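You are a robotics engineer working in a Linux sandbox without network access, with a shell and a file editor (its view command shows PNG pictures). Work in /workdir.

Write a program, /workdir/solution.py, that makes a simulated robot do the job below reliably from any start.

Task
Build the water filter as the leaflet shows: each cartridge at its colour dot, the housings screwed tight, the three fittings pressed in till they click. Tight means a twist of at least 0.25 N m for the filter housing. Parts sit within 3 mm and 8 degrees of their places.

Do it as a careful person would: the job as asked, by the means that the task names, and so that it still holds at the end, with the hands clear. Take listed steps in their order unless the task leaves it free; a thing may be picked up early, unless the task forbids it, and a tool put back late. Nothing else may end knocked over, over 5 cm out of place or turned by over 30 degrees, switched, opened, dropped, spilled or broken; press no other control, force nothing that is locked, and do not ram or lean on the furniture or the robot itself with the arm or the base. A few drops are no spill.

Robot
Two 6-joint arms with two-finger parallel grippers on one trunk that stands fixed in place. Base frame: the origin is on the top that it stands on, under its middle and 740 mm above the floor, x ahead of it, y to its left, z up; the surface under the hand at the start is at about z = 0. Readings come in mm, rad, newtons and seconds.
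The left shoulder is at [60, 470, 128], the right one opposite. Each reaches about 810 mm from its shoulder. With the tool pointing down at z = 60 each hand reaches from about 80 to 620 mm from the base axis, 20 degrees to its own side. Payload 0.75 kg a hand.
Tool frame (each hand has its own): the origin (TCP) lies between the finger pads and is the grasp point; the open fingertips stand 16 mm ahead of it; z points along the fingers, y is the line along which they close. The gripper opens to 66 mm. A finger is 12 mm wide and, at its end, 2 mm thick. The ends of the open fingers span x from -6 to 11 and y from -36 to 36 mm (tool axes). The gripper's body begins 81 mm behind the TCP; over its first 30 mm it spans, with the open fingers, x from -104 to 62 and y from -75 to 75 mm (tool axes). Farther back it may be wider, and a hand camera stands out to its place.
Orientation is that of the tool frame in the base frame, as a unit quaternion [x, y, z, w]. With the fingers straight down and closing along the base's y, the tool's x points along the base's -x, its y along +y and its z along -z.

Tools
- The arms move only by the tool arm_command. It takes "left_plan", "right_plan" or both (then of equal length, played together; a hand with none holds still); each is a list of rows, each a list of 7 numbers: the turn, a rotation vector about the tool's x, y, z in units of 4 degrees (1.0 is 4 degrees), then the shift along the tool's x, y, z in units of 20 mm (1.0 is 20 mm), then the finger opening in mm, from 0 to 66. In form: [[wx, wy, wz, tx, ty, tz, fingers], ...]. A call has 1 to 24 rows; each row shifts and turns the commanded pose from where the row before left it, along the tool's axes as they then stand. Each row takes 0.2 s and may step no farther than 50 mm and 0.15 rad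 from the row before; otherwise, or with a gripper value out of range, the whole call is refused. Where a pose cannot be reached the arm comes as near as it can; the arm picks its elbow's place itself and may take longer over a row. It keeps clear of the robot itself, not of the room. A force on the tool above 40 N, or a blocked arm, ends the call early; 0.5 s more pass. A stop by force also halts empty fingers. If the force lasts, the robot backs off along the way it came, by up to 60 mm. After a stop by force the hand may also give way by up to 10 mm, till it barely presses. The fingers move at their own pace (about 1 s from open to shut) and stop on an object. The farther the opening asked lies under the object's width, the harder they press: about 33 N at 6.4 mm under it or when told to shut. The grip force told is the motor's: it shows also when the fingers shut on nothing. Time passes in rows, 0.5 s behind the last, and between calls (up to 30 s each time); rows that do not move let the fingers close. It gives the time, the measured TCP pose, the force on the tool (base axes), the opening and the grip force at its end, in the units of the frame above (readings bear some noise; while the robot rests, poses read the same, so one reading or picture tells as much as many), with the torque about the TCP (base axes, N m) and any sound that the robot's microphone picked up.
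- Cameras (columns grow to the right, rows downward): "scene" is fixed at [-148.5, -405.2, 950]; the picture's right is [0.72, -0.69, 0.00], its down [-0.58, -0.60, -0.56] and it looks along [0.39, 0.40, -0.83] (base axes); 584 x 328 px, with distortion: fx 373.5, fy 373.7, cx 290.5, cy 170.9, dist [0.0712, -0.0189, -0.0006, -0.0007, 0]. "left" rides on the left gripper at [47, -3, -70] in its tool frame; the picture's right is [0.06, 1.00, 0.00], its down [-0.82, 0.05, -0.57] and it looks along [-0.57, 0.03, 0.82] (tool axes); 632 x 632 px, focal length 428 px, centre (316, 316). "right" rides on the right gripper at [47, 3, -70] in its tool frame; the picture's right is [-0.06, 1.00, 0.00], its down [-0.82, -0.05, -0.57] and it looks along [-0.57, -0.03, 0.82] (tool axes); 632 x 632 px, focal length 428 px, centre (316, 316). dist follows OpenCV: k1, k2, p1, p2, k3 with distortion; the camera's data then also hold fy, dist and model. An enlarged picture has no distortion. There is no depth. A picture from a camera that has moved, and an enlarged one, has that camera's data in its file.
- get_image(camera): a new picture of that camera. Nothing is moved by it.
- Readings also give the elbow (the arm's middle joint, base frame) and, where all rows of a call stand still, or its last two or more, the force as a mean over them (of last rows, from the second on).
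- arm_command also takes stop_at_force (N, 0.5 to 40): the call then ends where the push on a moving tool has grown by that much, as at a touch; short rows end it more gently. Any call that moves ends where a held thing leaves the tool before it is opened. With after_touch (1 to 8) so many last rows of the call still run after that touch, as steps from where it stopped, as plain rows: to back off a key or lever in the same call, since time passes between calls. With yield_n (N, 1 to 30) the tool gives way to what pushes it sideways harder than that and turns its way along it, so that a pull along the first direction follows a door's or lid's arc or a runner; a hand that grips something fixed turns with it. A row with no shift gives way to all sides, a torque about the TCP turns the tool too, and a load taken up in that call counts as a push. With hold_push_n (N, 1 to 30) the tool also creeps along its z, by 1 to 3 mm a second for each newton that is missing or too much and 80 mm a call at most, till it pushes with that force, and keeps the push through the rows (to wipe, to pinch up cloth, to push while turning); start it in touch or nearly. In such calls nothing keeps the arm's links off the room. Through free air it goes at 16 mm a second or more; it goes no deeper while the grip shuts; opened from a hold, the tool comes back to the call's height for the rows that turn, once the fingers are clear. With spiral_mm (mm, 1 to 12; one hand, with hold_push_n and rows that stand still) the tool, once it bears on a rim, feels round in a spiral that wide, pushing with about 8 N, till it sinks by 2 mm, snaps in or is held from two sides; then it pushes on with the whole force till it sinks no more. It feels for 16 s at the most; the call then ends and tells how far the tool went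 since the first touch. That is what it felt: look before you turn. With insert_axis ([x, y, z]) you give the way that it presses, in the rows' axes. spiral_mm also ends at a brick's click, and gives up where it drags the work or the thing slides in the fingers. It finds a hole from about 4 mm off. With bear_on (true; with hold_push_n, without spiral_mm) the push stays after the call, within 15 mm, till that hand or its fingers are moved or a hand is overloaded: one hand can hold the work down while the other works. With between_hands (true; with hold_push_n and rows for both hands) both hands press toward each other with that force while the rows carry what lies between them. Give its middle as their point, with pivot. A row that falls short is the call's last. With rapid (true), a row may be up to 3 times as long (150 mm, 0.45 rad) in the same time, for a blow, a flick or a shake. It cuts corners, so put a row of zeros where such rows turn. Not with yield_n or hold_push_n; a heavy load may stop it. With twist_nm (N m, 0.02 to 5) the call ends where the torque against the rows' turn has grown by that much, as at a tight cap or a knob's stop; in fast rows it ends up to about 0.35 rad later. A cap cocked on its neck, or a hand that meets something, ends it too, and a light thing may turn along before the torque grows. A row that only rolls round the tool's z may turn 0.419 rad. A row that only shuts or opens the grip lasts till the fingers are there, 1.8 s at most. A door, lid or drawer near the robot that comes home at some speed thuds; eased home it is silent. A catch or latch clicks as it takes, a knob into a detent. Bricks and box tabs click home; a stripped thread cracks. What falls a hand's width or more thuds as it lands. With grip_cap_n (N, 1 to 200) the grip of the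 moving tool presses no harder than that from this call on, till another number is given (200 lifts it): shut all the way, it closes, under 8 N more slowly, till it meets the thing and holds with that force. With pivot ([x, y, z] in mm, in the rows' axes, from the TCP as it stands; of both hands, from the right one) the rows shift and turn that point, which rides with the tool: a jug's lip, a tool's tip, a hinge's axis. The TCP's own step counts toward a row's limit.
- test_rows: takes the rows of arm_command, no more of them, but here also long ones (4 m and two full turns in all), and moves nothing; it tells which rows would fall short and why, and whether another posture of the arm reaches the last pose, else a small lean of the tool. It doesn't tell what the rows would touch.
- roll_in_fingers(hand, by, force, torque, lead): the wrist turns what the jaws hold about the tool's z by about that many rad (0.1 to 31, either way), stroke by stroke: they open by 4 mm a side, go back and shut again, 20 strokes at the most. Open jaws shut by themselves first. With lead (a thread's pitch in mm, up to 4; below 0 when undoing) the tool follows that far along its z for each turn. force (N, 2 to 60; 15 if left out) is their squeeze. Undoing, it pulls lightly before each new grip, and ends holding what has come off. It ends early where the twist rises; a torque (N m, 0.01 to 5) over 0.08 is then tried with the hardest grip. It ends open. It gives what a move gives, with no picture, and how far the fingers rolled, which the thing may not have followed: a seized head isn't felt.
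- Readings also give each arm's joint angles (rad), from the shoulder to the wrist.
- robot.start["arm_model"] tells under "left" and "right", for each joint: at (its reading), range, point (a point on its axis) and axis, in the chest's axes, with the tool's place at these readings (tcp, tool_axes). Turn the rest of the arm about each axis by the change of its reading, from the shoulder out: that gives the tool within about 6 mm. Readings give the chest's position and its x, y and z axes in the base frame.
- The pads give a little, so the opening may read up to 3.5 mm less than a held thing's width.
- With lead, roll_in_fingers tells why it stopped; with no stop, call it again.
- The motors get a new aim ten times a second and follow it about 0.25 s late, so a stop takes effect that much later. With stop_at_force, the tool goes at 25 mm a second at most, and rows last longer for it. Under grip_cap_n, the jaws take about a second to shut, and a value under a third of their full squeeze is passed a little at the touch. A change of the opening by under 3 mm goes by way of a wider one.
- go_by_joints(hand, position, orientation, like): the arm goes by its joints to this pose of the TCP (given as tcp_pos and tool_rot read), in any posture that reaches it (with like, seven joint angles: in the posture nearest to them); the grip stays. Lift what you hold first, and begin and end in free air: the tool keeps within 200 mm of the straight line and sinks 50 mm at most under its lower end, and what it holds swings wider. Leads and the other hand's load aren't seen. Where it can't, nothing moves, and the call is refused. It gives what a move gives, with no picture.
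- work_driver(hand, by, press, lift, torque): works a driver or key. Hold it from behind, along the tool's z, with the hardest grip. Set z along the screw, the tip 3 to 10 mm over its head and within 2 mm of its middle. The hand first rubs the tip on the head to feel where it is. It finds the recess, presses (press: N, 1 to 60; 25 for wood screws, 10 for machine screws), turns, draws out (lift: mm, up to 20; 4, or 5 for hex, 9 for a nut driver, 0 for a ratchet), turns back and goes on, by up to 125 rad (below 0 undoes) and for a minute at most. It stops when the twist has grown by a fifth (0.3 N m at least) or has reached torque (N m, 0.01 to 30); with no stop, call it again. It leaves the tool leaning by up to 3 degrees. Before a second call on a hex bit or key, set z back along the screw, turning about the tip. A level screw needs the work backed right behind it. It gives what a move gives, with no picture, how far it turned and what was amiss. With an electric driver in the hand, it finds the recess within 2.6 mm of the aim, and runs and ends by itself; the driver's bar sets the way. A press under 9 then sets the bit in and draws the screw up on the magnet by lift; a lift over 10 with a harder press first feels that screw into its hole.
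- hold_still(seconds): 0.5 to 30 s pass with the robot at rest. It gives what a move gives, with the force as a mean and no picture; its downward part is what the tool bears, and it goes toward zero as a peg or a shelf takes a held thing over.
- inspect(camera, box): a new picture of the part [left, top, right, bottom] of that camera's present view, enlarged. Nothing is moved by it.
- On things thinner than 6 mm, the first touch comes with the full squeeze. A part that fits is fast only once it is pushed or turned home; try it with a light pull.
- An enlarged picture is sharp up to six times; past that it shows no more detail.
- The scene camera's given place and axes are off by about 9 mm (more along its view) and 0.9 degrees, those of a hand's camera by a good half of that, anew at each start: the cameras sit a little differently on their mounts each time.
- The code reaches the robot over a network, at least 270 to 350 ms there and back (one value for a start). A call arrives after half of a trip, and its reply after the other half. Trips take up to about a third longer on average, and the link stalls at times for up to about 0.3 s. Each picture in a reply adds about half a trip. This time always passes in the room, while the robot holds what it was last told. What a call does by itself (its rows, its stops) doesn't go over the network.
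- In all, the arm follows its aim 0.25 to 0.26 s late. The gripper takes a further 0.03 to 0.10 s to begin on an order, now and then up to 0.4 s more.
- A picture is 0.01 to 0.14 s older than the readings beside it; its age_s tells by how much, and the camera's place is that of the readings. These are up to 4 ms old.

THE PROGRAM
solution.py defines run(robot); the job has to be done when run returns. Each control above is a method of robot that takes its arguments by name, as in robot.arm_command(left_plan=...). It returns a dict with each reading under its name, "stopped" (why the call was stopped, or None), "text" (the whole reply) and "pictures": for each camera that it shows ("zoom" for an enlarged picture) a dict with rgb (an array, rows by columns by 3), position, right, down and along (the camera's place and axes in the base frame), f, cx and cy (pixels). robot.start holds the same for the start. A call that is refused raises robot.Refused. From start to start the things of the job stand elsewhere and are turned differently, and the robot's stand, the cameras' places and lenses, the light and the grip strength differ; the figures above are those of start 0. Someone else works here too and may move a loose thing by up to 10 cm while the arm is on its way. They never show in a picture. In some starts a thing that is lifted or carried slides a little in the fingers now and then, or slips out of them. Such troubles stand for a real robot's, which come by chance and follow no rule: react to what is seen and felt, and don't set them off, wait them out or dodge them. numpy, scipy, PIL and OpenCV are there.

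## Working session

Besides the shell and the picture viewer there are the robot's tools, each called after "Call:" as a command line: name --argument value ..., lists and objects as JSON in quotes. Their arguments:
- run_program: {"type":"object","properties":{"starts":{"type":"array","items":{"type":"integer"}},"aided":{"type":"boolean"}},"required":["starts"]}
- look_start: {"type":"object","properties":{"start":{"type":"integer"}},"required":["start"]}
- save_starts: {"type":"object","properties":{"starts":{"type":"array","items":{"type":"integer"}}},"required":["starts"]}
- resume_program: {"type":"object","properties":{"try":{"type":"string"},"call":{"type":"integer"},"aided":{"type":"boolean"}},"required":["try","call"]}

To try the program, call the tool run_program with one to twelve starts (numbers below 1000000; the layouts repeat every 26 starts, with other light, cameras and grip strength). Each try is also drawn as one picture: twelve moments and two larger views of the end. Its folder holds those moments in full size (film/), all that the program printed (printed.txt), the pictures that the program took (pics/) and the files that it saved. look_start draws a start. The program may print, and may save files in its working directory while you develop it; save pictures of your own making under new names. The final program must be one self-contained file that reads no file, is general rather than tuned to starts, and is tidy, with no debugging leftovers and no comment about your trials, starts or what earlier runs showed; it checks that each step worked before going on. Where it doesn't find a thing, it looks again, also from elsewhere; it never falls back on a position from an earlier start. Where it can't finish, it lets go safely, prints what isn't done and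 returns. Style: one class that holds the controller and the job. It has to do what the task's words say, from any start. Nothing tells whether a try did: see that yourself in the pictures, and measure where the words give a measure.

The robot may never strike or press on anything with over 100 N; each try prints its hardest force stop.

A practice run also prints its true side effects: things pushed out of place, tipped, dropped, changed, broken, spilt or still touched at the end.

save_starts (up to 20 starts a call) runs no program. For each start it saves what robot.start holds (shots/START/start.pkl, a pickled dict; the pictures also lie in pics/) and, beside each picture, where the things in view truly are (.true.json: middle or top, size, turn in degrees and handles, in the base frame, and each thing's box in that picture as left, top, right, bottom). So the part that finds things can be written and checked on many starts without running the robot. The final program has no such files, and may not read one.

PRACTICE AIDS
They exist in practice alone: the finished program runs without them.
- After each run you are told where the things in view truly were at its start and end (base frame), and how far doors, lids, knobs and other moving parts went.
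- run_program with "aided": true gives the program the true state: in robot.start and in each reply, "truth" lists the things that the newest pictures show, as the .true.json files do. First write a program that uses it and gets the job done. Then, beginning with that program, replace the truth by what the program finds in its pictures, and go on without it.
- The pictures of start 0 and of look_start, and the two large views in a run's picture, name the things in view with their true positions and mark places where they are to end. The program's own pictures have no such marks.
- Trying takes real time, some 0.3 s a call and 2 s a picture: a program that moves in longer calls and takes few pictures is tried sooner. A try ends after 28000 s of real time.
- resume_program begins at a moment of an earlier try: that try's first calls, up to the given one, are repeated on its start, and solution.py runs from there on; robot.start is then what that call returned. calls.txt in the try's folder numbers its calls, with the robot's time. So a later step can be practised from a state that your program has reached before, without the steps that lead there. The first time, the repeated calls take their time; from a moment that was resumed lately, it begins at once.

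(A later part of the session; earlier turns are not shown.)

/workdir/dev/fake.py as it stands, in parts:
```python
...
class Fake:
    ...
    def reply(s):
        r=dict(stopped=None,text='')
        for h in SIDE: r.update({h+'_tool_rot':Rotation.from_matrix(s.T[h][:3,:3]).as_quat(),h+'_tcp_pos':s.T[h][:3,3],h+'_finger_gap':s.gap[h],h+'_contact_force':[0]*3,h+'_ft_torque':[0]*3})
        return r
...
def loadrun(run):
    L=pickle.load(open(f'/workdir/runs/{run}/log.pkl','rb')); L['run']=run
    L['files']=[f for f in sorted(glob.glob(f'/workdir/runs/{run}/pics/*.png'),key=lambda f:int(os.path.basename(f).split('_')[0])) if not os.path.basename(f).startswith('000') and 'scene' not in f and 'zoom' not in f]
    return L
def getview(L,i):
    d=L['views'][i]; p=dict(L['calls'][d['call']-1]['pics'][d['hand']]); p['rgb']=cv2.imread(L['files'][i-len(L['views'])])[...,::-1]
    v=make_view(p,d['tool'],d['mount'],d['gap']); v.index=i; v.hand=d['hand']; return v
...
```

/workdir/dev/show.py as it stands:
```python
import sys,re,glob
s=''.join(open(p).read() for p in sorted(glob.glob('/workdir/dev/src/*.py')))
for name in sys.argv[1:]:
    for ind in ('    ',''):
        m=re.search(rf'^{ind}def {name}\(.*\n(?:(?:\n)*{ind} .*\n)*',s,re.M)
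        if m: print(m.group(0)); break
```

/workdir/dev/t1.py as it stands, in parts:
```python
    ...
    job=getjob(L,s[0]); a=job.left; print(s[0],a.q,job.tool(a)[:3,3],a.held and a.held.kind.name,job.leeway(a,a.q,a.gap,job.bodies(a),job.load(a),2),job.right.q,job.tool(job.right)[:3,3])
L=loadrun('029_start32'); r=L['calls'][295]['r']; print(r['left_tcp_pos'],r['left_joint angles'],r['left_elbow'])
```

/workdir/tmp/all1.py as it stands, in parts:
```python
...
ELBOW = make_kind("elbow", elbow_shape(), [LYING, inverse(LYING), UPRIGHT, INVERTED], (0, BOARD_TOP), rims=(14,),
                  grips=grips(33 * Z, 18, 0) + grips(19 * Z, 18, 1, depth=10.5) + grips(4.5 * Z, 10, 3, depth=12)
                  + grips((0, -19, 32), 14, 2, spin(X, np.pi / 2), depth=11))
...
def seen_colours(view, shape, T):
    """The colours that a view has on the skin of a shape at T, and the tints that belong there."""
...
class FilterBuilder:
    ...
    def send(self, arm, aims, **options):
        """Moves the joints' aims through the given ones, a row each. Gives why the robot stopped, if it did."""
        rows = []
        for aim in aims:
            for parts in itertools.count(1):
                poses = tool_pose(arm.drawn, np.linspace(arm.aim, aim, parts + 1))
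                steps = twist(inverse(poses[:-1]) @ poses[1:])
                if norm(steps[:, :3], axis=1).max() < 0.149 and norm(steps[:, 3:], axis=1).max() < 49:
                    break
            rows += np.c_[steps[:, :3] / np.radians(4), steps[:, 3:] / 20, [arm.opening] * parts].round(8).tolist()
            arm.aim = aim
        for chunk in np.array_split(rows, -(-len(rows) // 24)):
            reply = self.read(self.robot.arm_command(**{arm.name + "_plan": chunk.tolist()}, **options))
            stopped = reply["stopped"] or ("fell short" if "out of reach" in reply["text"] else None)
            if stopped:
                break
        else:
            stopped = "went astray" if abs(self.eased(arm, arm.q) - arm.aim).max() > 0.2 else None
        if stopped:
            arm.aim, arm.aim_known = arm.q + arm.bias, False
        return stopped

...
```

```bash
cd /workdir/dev; cat > u16.py <<'E'
from fake import *
R=[]
for d in sorted(glob.glob('/workdir/runs/03[127]_*')):
    L=loadrun(os.path.basename(d))
    for k,f in enumerate(L['fits']):
        if f['kind']=='elbow' and 'pick_up' in f['by']:
            v=getview(L,f['views'][0]); c,_=seen_colours(v,ELBOW.shape,f['pose'])
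            if not len(c): continue
            r,g,b=np.log(c+8).T; I=np.log(v.image[v.free][::50]+8)
            R.append((np.median(b-r).round(2),np.median(b-g).round(2),round(f['merit'],2),np.percentile(I[:,2]-I[:,0],80).round(2),np.percentile(I[:,2]-I[:,1],80).round(2),d[-12:].replace('start',''),k))
for r in sorted(R)[:7]: print(*r)
print('background',sorted((float(r[3]),float(r[4])) for r in R)[-5:])
for run in('037_start101','032_start75','032_start65'):
    L=loadrun(run)
    for i,c in enumerate(L['calls'],1):
        if 'out of reach' in c['extra']:
            h='left' if 'left_plan' in c['args'] else 'right'; print(run,i,c['extra'].split('|')[-1][:170],c['r'][h+'_tcp_pos'],c['r'][h+'_joint angles'],c['aim'][h].round(2))
E
python u16.py; python show.py joint_room; grep -n "LIMITS\|JOINT_RANGE" src/a_geo.py | head -3
```

```text
0.2 0.08 0.0 0.21 0.08 /037_92 288
0.27 0.2 0.15 0.1 0.03 /032_65 355
0.34 0.22 0.27 0.1 0.04 /032_68 336
0.39 0.26 0.42 0.03 0.01 /032_65 359
0.4 0.24 0.28 0.0 -0.05 /032_57 290
0.41 0.26 0.26 0.12 0.03 037_101 276
0.43 0.28 0.26 0.11 0.04 /032_75 286
background [(0.18000000715255737, 0.07000000029802322), (0.1899999976158142, 0.07999999821186066), (0.20000000298023224, 0.09000000357627869), (0.20000000298023224, 0.09000000357627869), (0.20999999344348907, 0.07999999821186066)]
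037_start101 831  head pan, tilt: [-0.016, 1.03] [216.9, -451.3, 41.8] [-0.534, -0.019, 0.0, 2.545, 0.525, 1.278, -2.733] [-0.51 -0.01  2.58  0.56  1.22 -2.75]
037_start101 844  head pan, tilt: [-0.016, 1.03] [210.8, -419.6, 43.5] [1.031, -0.044, 0.0, 2.576, -0.574, 1.267, 2.672] [ 0.98 -0.02  2.61 -0.62  1.21  2.68]
032_start75 687  head pan, tilt: [-0.068, 1.051] [209.6, -419.5, 44.1] [1.035, -0.052, 0.0, 2.58, -0.569, 1.265, 2.663] [ 0.99 -0.02  2.61 -0.62  1.2   2.69]
032_start75 702  head pan, tilt: [-0.068, 1.051] [217.1, -451.6, 41.3] [-0.538, -0.023, 0.0, 2.548, 0.529, 1.272, -2.733] [-0.51 -0.01  2.58  0.56  1.22 -2.75]
032_start65 70 left hand out of reach, approached as far as the arm can: row 6 (row 6: joint 5 at its end (1 is at the shoulder); short by 10.0 mm and 0.105 rad) [146.6, 404.0, 378.1] [-0.293, -0.995, 0.0, 1.815, 0.489, 1.918, 2.093] [ 0.1  -0.3   1.34 -0.    1.74  0.01]
def joint_room(q):
    """How far the joints lie inside their box; below zero they lie outside."""
    return np.minimum(q - JOINT_LOW, JOINT_HIGH - q).min(-1)
```

```bash
cd /workdir/dev; wc -l src/*.py; cat src/a_geo.py src/e_motion.py
```

```text
   222 src/a_geo.py
   113 src/b_shapes.py
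   229 src/c_parts.py
   330 src/d_vision.py
   270 src/e_motion.py
   327 src/f_look.py
   129 src/g_plan.py
   219 src/h_act.py
   211 src/i_job.py
  2050 total
"""Builds the water filter with two arms and their hand cameras.

The arms first calibrate themselves on pictures of the filter's base and survey the table. Each part is then found
by fitting its outline to pictures, picked up, passed from hand to hand where reach or attitude ask for it, put in
its place, screwed or pressed home, and checked. Lengths are in mm, angles in rad, and poses are 4 x 4 matrices.
"""
import contextlib
import functools
import heapq
import itertools
import re
from types import SimpleNamespace as Record

import cv2
import numpy as np
from scipy.spatial import ConvexHull
from scipy.spatial.transform import Rotation

# ---------------------------------------------------------------------------------------------------------- poses

X, Y, Z = np.eye(3)
ORIGIN = np.zeros(3)
norm = np.linalg.norm


def unit(v):
    return v / np.maximum(norm(v, axis=-1, keepdims=True), 1e-12)


def ramp(x, zero, one):
    return np.clip((x - zero) / (one - zero), 0, 1)


def round_angles(count):
    return np.arange(count) * 2 * np.pi / count


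def pose(turn=ORIGIN, shift=ORIGIN):
    """Poses from rotation vectors and shifts."""
    turn, shift = np.broadcast_arrays(np.asarray(turn, float), np.asarray(shift, float))
    angle = norm(turn, axis=-1)[..., None, None]
    K = np.zeros(turn.shape[:-1] + (4, 4))
    K[..., [2, 0, 1], [1, 2, 0]] = unit(turn)
    K = K - K.swapaxes(-1, -2)
    T = np.eye(4) + np.sin(angle) * K + (1 - np.cos(angle)) * (K @ K)
    T[..., :3, 3] = shift
    return T


def spin(axis, angle):
    return pose(np.multiply.outer(angle, axis))


def moved(shift):
    return pose(shift=shift)


def frame(y, z, origin=ORIGIN):
    """Poses from their y and z axes."""
    columns = np.stack(np.broadcast_arrays(np.cross(y, z), y, z, origin), -1)
    return np.concatenate([columns, np.broadcast_to([0, 0, 0, 1.0], columns.shape[:-2] + (1, 4))], -2)


def inverse(T):
    return np.linalg.inv(T)


def apply(T, points):
    return np.asarray(points) @ T[..., :3, :3].swapaxes(-1, -2) + T[..., None, :3, 3]


def place(T, point):
    return T[..., :3, :3] @ np.asarray(point, float) + T[..., :3, 3]


def twist(T):
    """Rotation vectors and shifts of poses, six numbers each."""
    return np.concatenate([Rotation.from_matrix(T[..., :3, :3]).as_rotvec(), T[..., :3, 3]], -1)


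def untwist(v):
    return pose(v[..., :3], v[..., 3:])


def adjoint(T):
    """Carries a small twist from the frame T into its parent."""
    R = T[:3, :3]
    return np.block([[R, np.zeros((3, 3))], [np.cross(T[:3, 3], R.T).T, R]])


def levelled(T):
    """The pose set flat on the table."""
    return pose(np.arctan2(T[1, 0], T[0, 0]) * Z, T[:3, 3] * (1, 1, 0))


def paced(rows):
    """The shares of a way that are done after each row, with a soft start and end; at full pace it takes rows."""
    count = int(rows + min(2 * np.sqrt(rows), 2)) + 1
    speed = np.minimum(np.minimum(np.arange(count), np.arange(count)[::-1]) + 1, 3)
    return np.cumsum(speed) / speed.sum()


def angle_between(a, b):
    return np.arccos(np.clip((unit(a) * unit(b)).sum(-1), -1, 1))


# ----------------------------------------------------------------------------------------------------------- arms

SIDE = {"left": -1.0, "right": 1.0}
MOUNT = {"left": pose((-0.4905, -0.4616, 1.4583), (47.0, -2.75, -70.5)),
         "right": pose((-0.4691, -0.4984, 1.5747), (47.0, 2.75, -70.5))}
LINKS = np.array([(0, 0, 0), (0, 0, 0), (59.55, 0, 300), (0, 0, 200), (0, 0, 100), (0, 0, 70), (0, 0, 129.8)])
MASSES = (0.8, 0.79, 0.32, 0.41, 0.115, 0.75)
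MASS_CENTRES = ((0, 0, 0), (20, 0, 206), (0, 0, 106), (0, 0, 51), (0, 0, 47), (-10, 0, 40))
# The joints keep to a box that leaves out the stretched elbow and the straight wrist.
JOINT_LOW = np.array([-2.2, -1.45, 0.40, -2.9, 0.3, -2.95])
JOINT_HIGH = np.array([2.2, 1.17, 2.85, 2.9, 2.12, 2.95])
SAG = np.array([0, 2.4, 2.4, 12, 12, 0]) * 1e-3             # rad per N m of the arm's own weight
PLAY = np.array([6, 11, 7, 2.5, 2, 5]) * 1e-3               # rad by which friction holds a joint behind its aim
STIFFNESS = np.array([150.0, 250, 225, 60, 106, 40])        # N m per rad
# How far the frames of the six joints, the tool and the camera may lie from the drawing: turns, then shifts.
BUILD_SPREAD = np.array([[0.007, 0.007, 0.016, 5, 5, 4], [0.0015, 0.015, 0.0015, 0.5, 0.5, 0.5],
                         [0.0015, 0.015, 0.0015, 0.5, 0.5, 0.5], [0.0015, 0.0015, 0.05, 0.5, 0.5, 0.5],
                         [0.0015, 0.05, 0.0015, 0.5, 0.5, 0.5], [0.0015, 0.0015, 0.05, 0.5, 0.5, 0.5],
                         [0.003, 0.003, 0.001, 0.5, 0.5, 0.2], [0.012, 0.012, 0.012, 5, 5, 9]])


def make_build(hand, errors=0 * BUILD_SPREAD):
    """The geometry of one arm with the given errors in its frames."""
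    side = SIDE[hand]
    shoulder = np.array([60, -470 * side, 128])
    axes = np.array([side * Z, Y, Y, side * Z, Y, side * Z])
    links = moved(LINKS)
    links[0] = moved(shoulder)
    return Record(side=side, shoulder=shoulder, axes=axes, links=links @ untwist(errors[:7]), errors=errors,
                  offsets=(errors[:6, :3] * axes).sum(1), mount=MOUNT[hand] @ untwist(errors[7]))


def chain(build, q):
    """The frames of the six links and of the tool."""
    frames = [np.eye(4)]
    for j in range(6):
        frames.append(frames[-1] @ build.links[j] @ spin(build.axes[j], q[..., j]))
    return frames[1:] + [frames[-1] @ build.links[6]]


def tool_pose(build, q):
    return chain(build, q)[-1]


def joints_for(build, T, rounds=3):
    """The joint readings that bring the tool to T. Out of reach, the elbow comes out stretched."""
    upper, bend, fore = norm(LINKS[2]), np.arctan2(LINKS[2, 0], LINKS[2, 2]), LINKS[3:5, 2].sum()
    aim, side = T, build.side
    for remaining in range(rounds, 0, -1):
        x, y, z = np.moveaxis(place(aim, -LINKS[5:].sum(0)) - build.shoulder, -1, 0)
        elbow = np.arccos(np.clip((x * x + y * y + z * z - upper ** 2 - fore ** 2) / (2 * upper * fore), -1, 1))
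        lift = np.arctan2(np.hypot(x, y), z) - np.arctan2(fore * np.sin(elbow), upper + fore * np.cos(elbow))
        swing = np.arctan2(y, x)
        M = spin(Y, -lift - elbow) @ spin(Z, -swing) @ aim
        q = np.stack([side * swing, lift - bend, elbow + bend, side * np.arctan2(M[..., 1, 2], M[..., 0, 2]),
                      np.arccos(np.clip(M[..., 2, 2], -1, 1)), side * np.arctan2(M[..., 2, 1], -M[..., 2, 0])], -1)
        q = q - build.offsets
        if remaining > 1:
            aim = np.where(elbow[..., None, None] > 0, T @ inverse(tool_pose(build, q)) @ aim, aim)
    return q


def joint_room(q):
    """How far the joints lie inside their box; below zero they lie outside."""
    return np.minimum(q - JOINT_LOW, JOINT_HIGH - q).min(-1)


def joint_torques(build, frames, point, force, upto=6):
    """Torques (N m) that a force at a point puts on the first joints."""
    return np.stack([(np.cross(point - F[..., :3, 3], force) * (F[..., :3, :3] @ axis)).sum(-1) * (j < upto) / 1000
                     for j, (F, axis) in enumerate(zip(frames, build.axes))], -1)


def sag(build, q):
    """How far the joints sink from their aims under the arm's weight."""
    frames = chain(build, q)
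    return SAG * sum(joint_torques(build, frames, place(frames[k], MASS_CENTRES[k]), -9.81 * MASSES[k] * Z, k + 1)
                     for k in range(1, 6))


def bearing(build, q, force):
    """How far the joints' aims must lie from q for the tool to bear down with a force."""
    frames = chain(build, q)
    return joint_torques(build, frames, frames[-1][..., :3, 3], -force * Z) / STIFFNESS


def calibrate(sightings, base):
    """Both arms' builds and the base's pose that best explain sightings of the base and of the fingers.

    A sighting has the hand, its joint readings (None for the fingers), the thing's pose in the camera's frame and
    the weights of a twist in the thing's frame. Also gives each sighting's miss in standard deviations.
    """
    spread = np.r_[BUILD_SPREAD.ravel(), BUILD_SPREAD.ravel(), 1e-5, 1e-5, 1, 300, 300, 1e-3]
    state, misses = np.zeros(len(spread)), np.zeros(len(sightings))
    for round_ in range(7):
        values = (state * spread).reshape(-1, 6)
        builds = {hand: make_build(hand, values[8 * k:8 * k + 8]) for k, hand in enumerate(SIDE)}
        placed = base @ untwist(values[-1])
        normal, pull = np.eye(len(state)), -state
        for i, sighting in enumerate(sightings):
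            build, first = builds[sighting.hand], 8 * list(SIDE).index(sighting.hand)
            J, frames, thing = np.zeros((6, len(values), 6)), {7: build.mount}, np.eye(4)
            if sighting.q is not None:
                frames = dict(enumerate(np.array([np.eye(4)] + chain(build, sighting.q)) @ [*build.links, build.mount]))
                J[:, -1], thing = -np.eye(6), placed
            for k, F in frames.items():
                J[:, first + k] = adjoint(inverse(thing) @ F)
            J = sighting.weights @ J.reshape(6, -1) * spread
            miss = sighting.weights @ twist(inverse(thing) @ frames[7] @ sighting.pose)
            misses[i] = norm(miss)
            trust = 1 / (1 + misses[i] ** 2 / 25) if round_ > 1 else 1
            normal, pull = normal + trust * J.T @ J, pull - trust * J.T @ miss
        state = state + np.linalg.solve(normal, pull)
    return builds, placed, misses



# -------------------------------------------------------------------------------------------------------- the job

JOINT_REACH = np.array([500, 500, 400, 200, 250, 150])      # mm by which a rad of each joint counts as travel
LEAST_STEP = np.array([0.5, 0.5, 0.6, 1.5, 1.2, 5]) * 1e-3  # smaller corrections are lost in a joint's friction
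WRIST = np.array([0, 0, 0, 1, 1, 0])
LEAST_MERIT = 0.3
ATTEMPTS = 8
PASSING_COST = 10
TIGHT, PROOF_TURN = 0.38, 0.2                               # a tight housing gives this torque (N m) within this turn
MOST_STRAY, MOST_SWIVEL = 0.09, 0.25                        # rad by which a fitting may point aside, or be turned back
LIGHT_PULL = 4.0                                            # N; more than a part weighs, less than the base
STAND_OFF = moved(-40 * Z)                                  # from a grip, back to where the last look is taken
NOWHERE = moved(-2000 * Z)                                  # the pose of a thing that has not been found


class Setback(Exception):
    """A step did not come off."""


def stray_turn(thing):
    """The angle by which a part on its seat points the wrong way."""
    return 0.0 if thing.kind.is_round else twist(thing.seat)[2]


def is_done(thing):
    """Whether a part is in its place, points the right way, and is fast there if it is to be."""
    return (thing.seat is not None and abs(stray_turn(thing)) <= MOST_STRAY
            and (thing.fast or thing.kind.name not in FASTENED))


class FilterBuilder:
    """The controller of both arms, and the job."""

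    def __init__(self, robot):
        self.robot = robot
        self.left, self.right = self.arms = [
            Record(name=hand, drawn=make_build(hand), build=make_build(hand), trim=ORIGIN, opening=WIDE_OPEN,
                   held=None, hold=None, width=0, bias=np.zeros(6), play=PLAY, view=None) for hand in SIDE]
        self.things, self.base, self.keep_out, self.walls = [], None, UNSURVEYED, ROOM_HIGH.copy()
        self.table, self.whim, self.steps = None, 0.0, []
        self.read(robot.start)
        for arm in self.arms:
            arm.aim, arm.aim_known = self.eased(arm, arm.q), False

    # ---- readings and commands

    def read(self, reply):
        for arm in self.arms:
            turn = Rotation.from_quat(reply[arm.name + "_tool_rot"]).as_rotvec()
            arm.reading = pose(turn, reply[arm.name + "_tcp_pos"])
            arm.q = joints_for(arm.drawn, moved(arm.trim) @ arm.reading, 1)
            arm.gap, arm.force = reply[arm.name + "_finger_gap"], np.array(reply[arm.name + "_contact_force"])
            arm.torque = np.array(reply[arm.name + "_ft_torque"])
        for sound in re.findall(r"\b(snap|pop)\b", reply.get("text") or ""):
            self.note_catch(sound == "snap")
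        return reply

    def note_catch(self, taken):
        """A fitting's catch snaps as it takes and pops as it gives. Notes that for the fitting nearest to a hand."""
        tips = np.array([place(self.tool(arm), 10 * Z) for arm in self.arms])
        fittings = [thing for thing in self.things if thing.kind.name in PORTS and thing.handled]
        rooms = [clearance(tips, [(thing.kind.solid, self.where(thing))], 300.0).min() + 80 * (thing.fast == taken)
                 for thing in fittings]
        if fittings:
            fittings[np.argmin(rooms)].fast = taken

    def other(self, arm):
        return self.right if arm is self.left else self.left

    def tool(self, arm):
        return tool_pose(arm.build, arm.q)

    def send(self, arm, aims, **options):
        """Moves the joints' aims through the given ones, a row each. Gives why the robot stopped, if it did."""
        rows = []
        for aim in aims:
            for parts in itertools.count(1):
                poses = tool_pose(arm.drawn, np.linspace(arm.aim, aim, parts + 1))
                steps = twist(inverse(poses[:-1]) @ poses[1:])
                if norm(steps[:, :3], axis=1).max() < 0.149 and norm(steps[:, 3:], axis=1).max() < 49:
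                    break
            rows += np.c_[steps[:, :3] / np.radians(4), steps[:, 3:] / 20, [arm.opening] * parts].round(8).tolist()
            arm.aim = aim
        for chunk in np.array_split(rows, -(-len(rows) // 24)):
            reply = self.read(self.robot.arm_command(**{arm.name + "_plan": chunk.tolist()}, **options))
            stopped = reply["stopped"] or ("fell short" if "out of reach" in reply["text"] else None)
            if stopped:
                break
        else:
            stopped = "went astray" if abs(self.eased(arm, arm.q) - arm.aim).max() > 0.2 else None
        if stopped:
            arm.aim, arm.aim_known = arm.q + arm.bias, False
        return stopped

    def set_aim(self, arm):
        """Rows only change the robot's aim, so where that is in doubt it is set outright. This needs free air."""
        aim = self.eased(arm, arm.q)
        T = tool_pose(arm.drawn, aim)
        with contextlib.suppress(self.robot.Refused):
            self.read(self.robot.go_by_joints(hand=arm.name, position=T[:3, 3].tolist(),
                                              orientation=Rotation.from_matrix(T[:3, :3]).as_quat().tolist(),
                                              like=np.insert(aim, 2, 0).tolist()))
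            arm.aim, arm.aim_known = aim, True

    def eased(self, arm, q):
        """The aim at which the joints, standing at q, push neither way."""
        return q + arm.bias - sag(arm.drawn, q)

    def leads(self, arm, path):
        """The aims that lead the joints along a path, each ahead by its play; their end, and their last headings."""
        path = np.array([arm.q, *path])
        away = abs(path - arm.q) > LEAST_STEP
        anchor, heading, aims = arm.q, np.sign(path[away.argmax(0), range(6)] - arm.q), []
        for q, offset in zip(path, self.eased(arm, path) - path):
            going = abs(q - anchor) > LEAST_STEP
            anchor, heading = np.where(going, q, anchor), np.where(going, np.sign(q - anchor), heading)
            aims.append(anchor + heading * arm.play + offset)
        return aims, anchor, heading

    def drive(self, arm, path, free=True, fine=False):
        """Moves the joints along a path and eases them. Free moves teach bias and play; fine ones end with a look."""
        aims, end, heading = self.leads(arm, path)
        stopped = self.send(arm, [*aims, aims[-1], aims[-1], self.eased(arm, end)])
        if stopped:
            raise Setback(f"the {arm.name} arm {stopped}")
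        if fine:
            self.look(arm)
        if free:
            miss = np.clip(end - arm.q, -0.012, 0.012)
            arm.bias = np.clip(arm.bias + 0.55 * miss, -0.03, 0.03)
            arm.play = np.clip(arm.play + 0.2 * miss * heading, 0.5 * PLAY, 1.7 * PLAY)

    def set_fingers(self, arm, opening):
        """Lets the arm rest and moves the fingers."""
        rows = 3 + int(min(abs(opening - arm.gap), 25 if opening == 0 else WIDE_OPEN) / 11)
        arm.opening = float(np.clip(opening, 0, WIDE_OPEN))
        self.send(arm, [self.eased(arm, arm.q)] * rows)

    def reach(self, arm, T):
        q = joints_for(arm.build, T)
        if joint_room(q).min() < -0.07:
            raise Setback(f"a pose is out of the {arm.name} arm's reach")
        return q

    def slide(self, arm, T, pace=12.0, free=True):
        """Moves the tool straight to T, by at most pace mm a row."""
        start = self.tool(arm)
        way = twist(inverse(start) @ T)
        shares = paced(max(norm(way[3:]) / pace, norm(way[:3]) / 0.1))
        self.drive(arm, self.reach(arm, start @ untwist(np.outer(shares, way))), free)

    def settle(self, arm, T, point=10 * Z, within=2.0):
        """Brings the tool to T, correcting till the given point of it is within so many mm of its place."""
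        for _ in range(4):
            miss = inverse(T) @ self.tool(arm)
            if norm(place(miss, point) - point) < within and norm(twist(miss)[:3]) < 0.012:
                return
            self.slide(arm, T)

    # ---- keeping clear

    def where(self, thing):
        for arm in self.arms:
            if arm.held is thing:
                return self.tool(arm) @ arm.hold
        return thing.pose if thing.seat is None else self.base.pose @ thing.seat

    def arm_bodies(self, arm, q, gap):
        frames = chain(arm.build, q)
        rods = [(a[0], b[0], radius, radius, 0) for a, b, radius in limbs(frames)]
        bounds = [(*(end + side), 0, 0, 0, 0) for rod in rods for end in rod[:2] for side in (-40, 40)]
        return [(hand_shape(round(gap)), frames[-1]), (make_shape(rods, skin=bounds), np.eye(4))]

    def bodies(self, arm=None, but=(), keep_out=True):
        """All that stands in the room, but for some things; for an arm also the other arm."""
        things = [thing for thing in self.things if not any(thing is spared for spared in (*but, arm and arm.held))]
        bodies = FIXTURES + self.keep_out * keep_out + [(thing.kind.solid, self.where(thing)) for thing in things]
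        if arm:
            bodies += self.arm_bodies(self.other(arm), self.other(arm).q, self.other(arm).gap)
        return bodies

    def free_room(self, points, bodies, far):
        return np.minimum(clearance(points, bodies, far), np.minimum(points - ROOM_LOW, self.walls - points).min(-1))

    def rooms(self, arm, q, gap, bodies, load=None, thinning=1, far=46.5):
        """For each posture the room (mm) at points of arm, hand and load, and the room that each point needs."""
        frames = chain(arm.build, np.atleast_2d(q))
        hand = hand_shape(round(gap)).skin[::thinning, :3]
        points, (upper, fore, wrist) = apply(frames[-1], hand), limbs(frames)
        parts = [(self.free_room(points, bodies, far), hand_margin(hand)),
                 (limb_distance(points[:, ::2], *upper), 8), (3 * limb_distance(points[:, ::2], *fore), 1),
                 (self.free_room(apply(frames[1], UPPER_ARM), (), far), 6)]
        for start, end, radius in (fore, wrist):
            core = start + (end - start) * np.linspace(0, 1, 9)[:, None]
            parts.append((self.free_room(core, bodies, radius + far) - radius, 6))
        if load is not None:
            parts.append((self.free_room(apply(frames[-1], load), bodies, far), 1))
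        return (np.hstack([room for room, _ in parts]),
                np.hstack([np.broadcast_to(need, room.shape[1]) for room, need in parts]))

    def leeway(self, *args):
        """For each posture the least room (mm, up to 40) that there is to spare."""
        return np.subtract(*self.rooms(*args)).min(1)

    def load(self, arm):
        return apply(arm.hold, arm.held.kind.points) if arm.held else None

    def route(self, arm, goal, berth, narrows):
        """Postures through which the arm comes to the goal, or None. It keeps the berth but in narrows at both ends."""
        bodies, load, ends = self.bodies(arm), self.load(arm), np.array([arm.q, goal])
        end_room, tools = self.leeway(arm, ends, arm.gap, bodies, load, 2), tool_pose(arm.build, ends)

        def clear(q):
            away = np.maximum(norm((q[:, None] - ends) * JOINT_REACH, axis=-1) - narrows, 0)
            least = np.minimum(berth, (end_room - 2 + away / 12).min(1))
            return self.leeway(arm, q, arm.gap, bodies, load, 2) >= least

        aside = [moved(h * Z) @ tools @ moved(-back * Z) for h in (0, 60, 130, 220) for back in (0, 60, 130)][1:]
        mixed = ends[0] + RANDOM.uniform(-0.1, 1.1, (50, 6)) * (ends[1] - ends[0]) + RANDOM.normal(0, 0.15, (50, 6))
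        lifted = np.r_[ends, ends, mixed]
        lifted[:, 1] -= np.r_[0.2, 0.2, 0.45, 0.45, RANDOM.uniform(0, 0.7, 50)]
        nodes = np.clip(np.r_[joints_for(arm.build, np.concatenate(aside)), lifted], JOINT_LOW, JOINT_HIGH)
        nodes = np.r_[ends, nodes[clear(nodes)][:45]]
        apart = norm((nodes[:, None] - nodes) * JOINT_REACH, axis=-1)
        queue, reached = [(0, 0, [0])], set()
        while queue:
            _, cost, way = heapq.heappop(queue)
            if way[-1] in reached or len(way) > 1 and not all(
                    clear(np.linspace(*nodes[way[-2:]], int(apart[way[-2], way[-1]] / step) + 3)).all()
                    for step in (90, 15)):
                continue
            if way[-1] == 1:
                return nodes[way]
            reached.add(way[-1])
            for node in set(range(len(nodes))) - reached:
                further = cost + apart[way[-1], node] + 80
                heapq.heappush(queue, (further + apart[node, 1], further, way + [node]))
        return None

    def travel(self, arm, goal):
        """Takes the arm through free air to a posture."""
        if not arm.aim_known:
            self.set_aim(arm)
        if norm((goal - arm.q) * JOINT_REACH) < 4:
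            return
        for berth, narrows, pace in ((20, 0, 1), (10, 0, 1), (10, 150, 0.5), (8, 400, 0.35)):
            if (way := self.route(arm, goal, berth, narrows)) is not None:
                break
        else:
            raise Setback(f"there is no free way for the {arm.name} arm")
        path = []
        for a, b in itertools.pairwise(way):
            poses = tool_pose(arm.drawn, np.linspace(a, b, 11))
            steps = twist(inverse(poses[:-1]) @ poses[1:])
            rows = 10 * max(norm(steps[:, 3:], axis=1).max() / 40, norm(steps[:, :3], axis=1).max() / 0.14)
            path += list(a + np.outer(paced(rows / pace), b - a))
        self.drive(arm, path)

    def park(self, arm):
        """Takes the arm up and out of the other's way."""
        parked = np.array([0.1, -0.3, 1.35, 0, 1.75, 0])
        if norm((parked - arm.q) * JOINT_REACH) > 30:
            self.travel(arm, parked)

    def park_both(self):
        for arm in self.arms * 2:
            with contextlib.suppress(Setback):
                self.park(arm)
```

```bash
cd /workdir/dev; cat src/h_act.py; cat ed.py
```

```text
    # ---- handling

    def grip(self, arm, thing, tool, width):
        """From the stand-off, shuts the fingers on a thing."""
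        T = self.where(thing) @ tool
        self.settle(arm, T @ moved(-22 * Z), within=1.5)
        self.slide(arm, T, 6, free=False)
        if norm(place(inverse(T) @ self.tool(arm), 10 * Z) - 10 * Z) > 1.5:
            self.slide(arm, T, 6, free=False)
        say('at grip', twist(inverse(T) @ self.tool(arm)) * [57, 57, 57, 1, 1, 1])
        self.set_fingers(arm, 0)
        say('gap', arm.gap, 'of', width)
        if not width - 4.5 < arm.gap < width + 2:
            self.let_go(arm, opening_for(max(width, arm.gap)))
            raise Setback(f"the fingers missed the {thing.kind.name}")

    def let_go(self, arm, opening=None):
        """Opens the fingers and draws them back."""
        if arm.held:
            arm.held.pose, arm.held = self.where(arm.held), None
        self.set_fingers(arm, opening or opening_for(arm.width))
        self.slide(arm, self.tool(arm) @ STAND_OFF, 8)

    def check_grip(self, arm):
        if arm.gap < arm.width - 5:
            say('lost', arm.gap, arm.width)
            thing, T = arm.held, self.where(arm.held)
            thing.pose, arm.held = moved(place(T, thing.kind.shape.middle) * (1, 1, 0)) @ thing.kind.rests[0], None
            thing.fallen = True
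            raise Setback(f"the {thing.kind.name} has slipped out of the fingers")

    def lift(self, arm, shifts):
        """Lifts the gripped part. If it stood on a seat and the base comes along, it is set down again."""
        thing, start = arm.held, self.tool(arm)
        seats = [moved(self.offset(arm, seat) * Z) @ seat for kind, seat in self.steps
                 if kind is thing.kind and norm(self.offset(arm, seat)[:2]) < 8]
        thing.fast = bool(seats) and thing.kind.name in PORTS    # unless it pops or comes out
        for shift in shifts:
            self.slide(arm, moved(shift) @ start, 8, free=False)
        if seats and arm.force[2] < -LIGHT_PULL:
            thing.seat = seats[0]
            self.slide(arm, start, 3, free=False)
            raise Setback(f"the {thing.kind.name} holds on to the base")
        thing.fast = False
        self.check_grip(arm)

    def pick_up(self, thing, endings):
        shifts, table = self.way_out(thing), grip_table(thing.kind.name)
        arm, i = self.first_grip(thing, endings, shifts)
        self.park(self.other(arm))
        self.set_fingers(arm, opening_for(table.widths[i]))
        thing.vain_grips.append(thing.pose @ table.tools[i])
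        self.travel(arm, self.reach(arm, thing.pose @ table.tools[i] @ STAND_OFF))
        fit = fit_resting(self.past_others([self.look(arm)], thing), thing.kind, thing.pose, 2)
        if fit.merit < LEAST_MERIT:
            raise Setback(f"the {thing.kind.name} is not where it was")
        thing.pose = fit.pose
        self.grip(arm, thing, table.tools[i], table.widths[i])
        arm.held, arm.hold, arm.width = thing, inverse(table.tools[i]), table.widths[i]
        thing.handled, thing.not_at = True, []
        self.lift(arm, shifts)
        thing.vain_grips = []

    def regrip(self, arm, thing, tool, width):
        """Grips a part that stands on the base."""
        self.park(self.other(arm))
        self.set_fingers(arm, opening_for(width))
        self.travel(arm, self.reach(arm, self.where(thing) @ tool @ STAND_OFF))
        self.see_base([self.look(arm)], thing.seat[:3, 3])
        fit = fit_resting(self.past_others([arm.view], thing), thing.kind, self.where(thing), 2)
        if fit.match < LEAST_MERIT:
            raise Setback(f"the {thing.kind.name} is not where it was")
        self.base.pose = moved(place(fit.pose - self.where(thing), tool[2, 3] * Z) * (1, 1, 0)) @ self.base.pose
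        self.grip(arm, thing, tool, width)

    def put_down(self, arm):
        """Lays the held part on a free spot of the table: as it rests, or else in any way that the grip allows."""
        thing, kind, count = arm.held, arm.held.kind, 2400
        askew = np.arange(count) % 3 == 0
        attitudes = RANDOM.choice(kind.rests, count) @ RANDOM.choice(kind.symmetries, count)
        spots = (moved(RANDOM.uniform((100, -450, 0), (480, 450, 0), (count, 3))) @ spin(Z, RANDOM.choice(SPINS, count))
                 @ pose(RANDOM.normal(0, 0.6, (count, 3)) * askew[:, None]) @ attitudes)
        lowest = apply(spots, kind.points)[..., 2].min(1)
        tips = apply(spots @ inverse(arm.hold), hand_shape(opening_for(arm.width)).skin[:, :3])[..., 2].min(1)
        spots = moved(np.outer(np.clip(lowest - tips + 1, 0.5, 5) - lowest, Z)) @ spots
        room = clearance(apply(spots, kind.points[::5]), self.bodies(but=[thing]), 70.0).min(1)
        tools = spots[room > 20] @ inverse(arm.hold)
        costs = (abs(spots[:, 1, 3]) / 150 - room / 15 + 20 * askew)[room > 20]
        costs += self.rate(arm, tools, np.full(len(tools), arm.width), [45 * Z], thing)
        if not (costs < np.inf).any():
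            raise Setback(f"there is no place to put the {kind.name} down")
        T = tools[costs.argmin()]
        self.park(self.other(arm))
        self.travel(arm, self.reach(arm, moved(45 * Z) @ T))
        self.slide(arm, moved(10 * Z) @ T)
        self.slide(arm, T, 3, free=False)
        thing.fallen = True
        self.let_go(arm)

    def hand_over(self, giver, index, T):
        """Passes the held part, at the pose T, into the other hand."""
        taker, thing = self.other(giver), giver.held
        tool, width = grip_table(thing.kind.name).tools[index], grip_table(thing.kind.name).widths[index]
        self.park(taker)
        self.set_fingers(taker, opening_for(width))
        self.travel(giver, self.reach(giver, T @ inverse(giver.hold)))
        self.check_grip(giver)
        self.see_hold(giver, [self.look(giver)])
        self.travel(taker, self.reach(taker, self.where(thing) @ tool @ STAND_OFF))
        self.check_grip(giver)
        self.see_hold(giver, [self.look(taker)])
        self.grip(taker, thing, tool, width)
        taker.held, taker.hold, taker.width, giver.held = thing, inverse(tool), width, None
        self.let_go(giver)
        self.check_grip(taker)

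    def carrying(self, arm, seat, height):
        """The tool pose that has the held part so high over its seat."""
        return self.base.pose @ moved(height * Z) @ seat @ inverse(arm.hold)

    def offset(self, arm, seat):
        """Where the held part is from its seat, in the base's axes."""
        return (inverse(self.base.pose) @ self.where(arm.held) - seat)[:3, 3]

    def skew(self, arm, seat):
        """The angle by which the held part is turned from its seat."""
        turn = twist(inverse(self.base.pose @ seat) @ self.where(arm.held))
        return norm(turn[:2] if arm.held.kind.is_round else turn[:3])

    def sight_seat(self, arm, seat):
        """Finds the held part and its seat in the arm's latest view. Gives what see_hold and see_base say."""
        self.check_grip(arm)
        seen = self.see_hold(arm, [arm.view]), self.see_base([arm.view], seat[:3, 3])
        say('offset', '' if all(seen) else seen, self.offset(arm, seat), 'tilt', np.degrees(twist(inverse(self.base.pose @ seat) @ self.where(arm.held))[:3]))
        return seen

    def lower(self, arm, seat, height, sway=0.0, free=False):
        """Lowers the held part to a height over its seat.

        The wrist, which has the least play, centres the part first, and may sway it in circles to find the opening.
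        """
        miss, frames = self.offset(arm, seat), chain(arm.build, arm.q)
        lever = 1000 * joint_torques(arm.build, frames, self.where(arm.held)[:3, 3], self.base.pose[:3, :2].T) * WRIST
        steering = np.linalg.solve(lever.T @ lever + 900 * np.eye(6), lever.T).T
        centred, shares = arm.q - miss[:2] @ steering, paced(16 if sway else abs(miss[2] - height) / 3)
        down = self.reach(arm, moved(np.outer(shares, (height - miss[2]) * Z)) @ tool_pose(arm.build, centred))
        circles = sway * spin(Z, 6 * np.pi * shares)[:, :2, 0] * ramp(shares, 1, 0.9)[:, None]
        self.drive(arm, [centred, *(down + circles @ steering)], free, fine=True)
        say('lowered to', height, self.offset(arm, seat), arm.force, 'sway' * bool(sway))

    def hover(self, arm, seat):
        """Brings the held part over its seat and looks at both. Says whether the base was seen there."""
        self.park(self.other(arm))
        self.travel(arm, self.reach(arm, self.carrying(arm, seat, arm.held.kind.rims[0] + 20)))
        snap(self, 'hover ' + arm.held.kind.name)
        self.look(arm)
        return self.sight_seat(arm, seat)[1]

    def enter(self, arm, seat, rim):
        """Brings the held part a little way past the height at which it may catch on a rim."""
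        kind = arm.held.kind
        for tries_left in (2, 1, 0):
            if self.leeway(arm, self.reach(arm, self.carrying(arm, seat, kind.drop)), arm.gap, self.bodies(arm)) < -4.5:
                raise Setback(f"the {kind.name} has shifted in the fingers")
            self.settle(arm, self.carrying(arm, seat, rim + 12), arm.hold[:3, 3])
            self.lower(arm, seat, rim + 7, free=True)
            part_seen, base_seen = self.sight_seat(arm, seat)
            doubtful = tries_left and (not part_seen or base_seen is False)
            if doubtful or self.skew(arm, seat) > 0.06 or norm(self.offset(arm, seat)[:2]) > 4:
                continue
            self.lower(arm, seat, rim + 3, free=True)
            for sway in (0, 1.2, 2.0):
                self.lower(arm, seat, max(rim - 9, kind.drop - 4), sway)
                self.sight_seat(arm, seat)
                offset, skew = self.offset(arm, seat), self.skew(arm, seat)
                if arm.held.fast or offset[2] < max(rim - 5, kind.drop + 1) and norm(offset[:2]) < 3 and skew < 0.1:
                    return
                self.slide(arm, moved(3 * Z) @ self.tool(arm), free=False)
                if skew > 0.12:
                    break
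            self.slide(arm, moved(17 * Z) @ self.tool(arm), 6, free=False)
        raise Setback(f"the {kind.name} does not go in")

    def turn(self, arm, thing, angle):
        """Turns a gripped housing down its thread, slowly near the seal. Says whether a torque stopped it."""
        start, axis, height, angles = self.tool(arm), self.where(thing), thing.seat[2, 3] - DECK, [0.0]
        while angles[-1] < angle:
            angles.append(min(angles[-1] + (0.03 if height - angles[-1] * LEAD < SEAL_TOP + 0.3 else 0.12), angle))
        angles = np.array(angles)
        path = self.reach(arm, axis @ pose(np.outer(-angles, Z), np.outer(-angles * LEAD, Z)) @ inverse(axis) @ start)
        aims = self.leads(arm, path)[0][1:] + bearing(arm.build, path, 8)
        stopped = self.send(arm, aims[[0, 0]]) or self.send(arm, aims[1:], twist_nm=0.2)
        turned = angles[norm(path - arm.q, axis=1).argmin()]
        thing.seat = moved(-min(turned * LEAD, height - SEAL_TOP) * Z) @ thing.seat
        say('turned', turned, 'of', angle, 'height', thing.seat[2, 3] - DECK, arm.force, arm.torque, arm.gap)
        return stopped is not None

    def twisting(self, arm):
        """The torque with which the hand twists clockwise, seen from above, with the friction of its own joints."""
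        return arm.torque @ arm.reading[:3, :3] @ self.tool(arm)[2, :3]

    def tighten(self, arm, thing, torque):
        """Twists a gripped housing on in small steps. Says whether it stood up to the torque.

        The hand bears on the housing meanwhile, or the base would turn along.
        """
        start, axis, angle = self.tool(arm), self.where(thing), 0.01
        ends = self.reach(arm, axis @ spin(Z, np.array([0, -PROOF_TURN])) @ inverse(axis) @ start)
        lead = np.clip((ends[1] - arm.q) / 0.005, -1, 1) * arm.play
        while angle < PROOF_TURN:
            q = ends[0] + angle / PROOF_TURN * (ends[1] - ends[0])
            if self.send(arm, [self.eased(arm, q) + lead + bearing(arm.build, q, 11 + 50 * angle)] * 5):
                break
            say('proof', angle, arm.force, arm.torque, self.twisting(arm))
            if self.twisting(arm) > torque:
                return True
            angle += np.clip((torque - self.twisting(arm)) / 9, 0.01, 0.035)
        return False
import re,glob
def sub(f,a,b,n=1):
    p=glob.glob(f'/workdir/dev/src/{f}*.py')[0]; s=open(p).read(); assert s.count(a)>=1,(f,a); assert n==0 or s.count(a)==n,(f,a,s.count(a)); open(p,'w').write(s.replace(a,b))
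def put(text,after=None):
    """replaces the def/method of the same name, or inserts it after another"""
    text=text.strip('\n')+'\n'; m=re.search(r'^( *)def (\w+)\(',text,re.M); ind,name=m.groups()
    for p in sorted(glob.glob('/workdir/dev/src/*.py')):
        s=open(p).read(); m=re.search(rf'^(?:{ind}@.*\n)?{ind}def {after or name}\(.*\n(?:(?:\n)*{ind} .*\n)*',s,re.M)
        if m:
            s=s[:m.end()]+('\n' if ind else '\n\n')+text+s[m.end():] if after else s[:m.start()]+text+s[m.end():]
            open(p,'w').write(s); return
    raise KeyError(after or name)
def cut(name,ind='    '):
    for p in sorted(glob.glob('/workdir/dev/src/*.py')):
        s=open(p).read(); m=re.search(rf'^{ind}def {name}\(.*\n(?:(?:\n)*{ind} .*\n)*\n*',s,re.M)
        if m: open(p,'w').write(s[:m.start()]+s[m.end():]); return
    raise KeyError(name)
```

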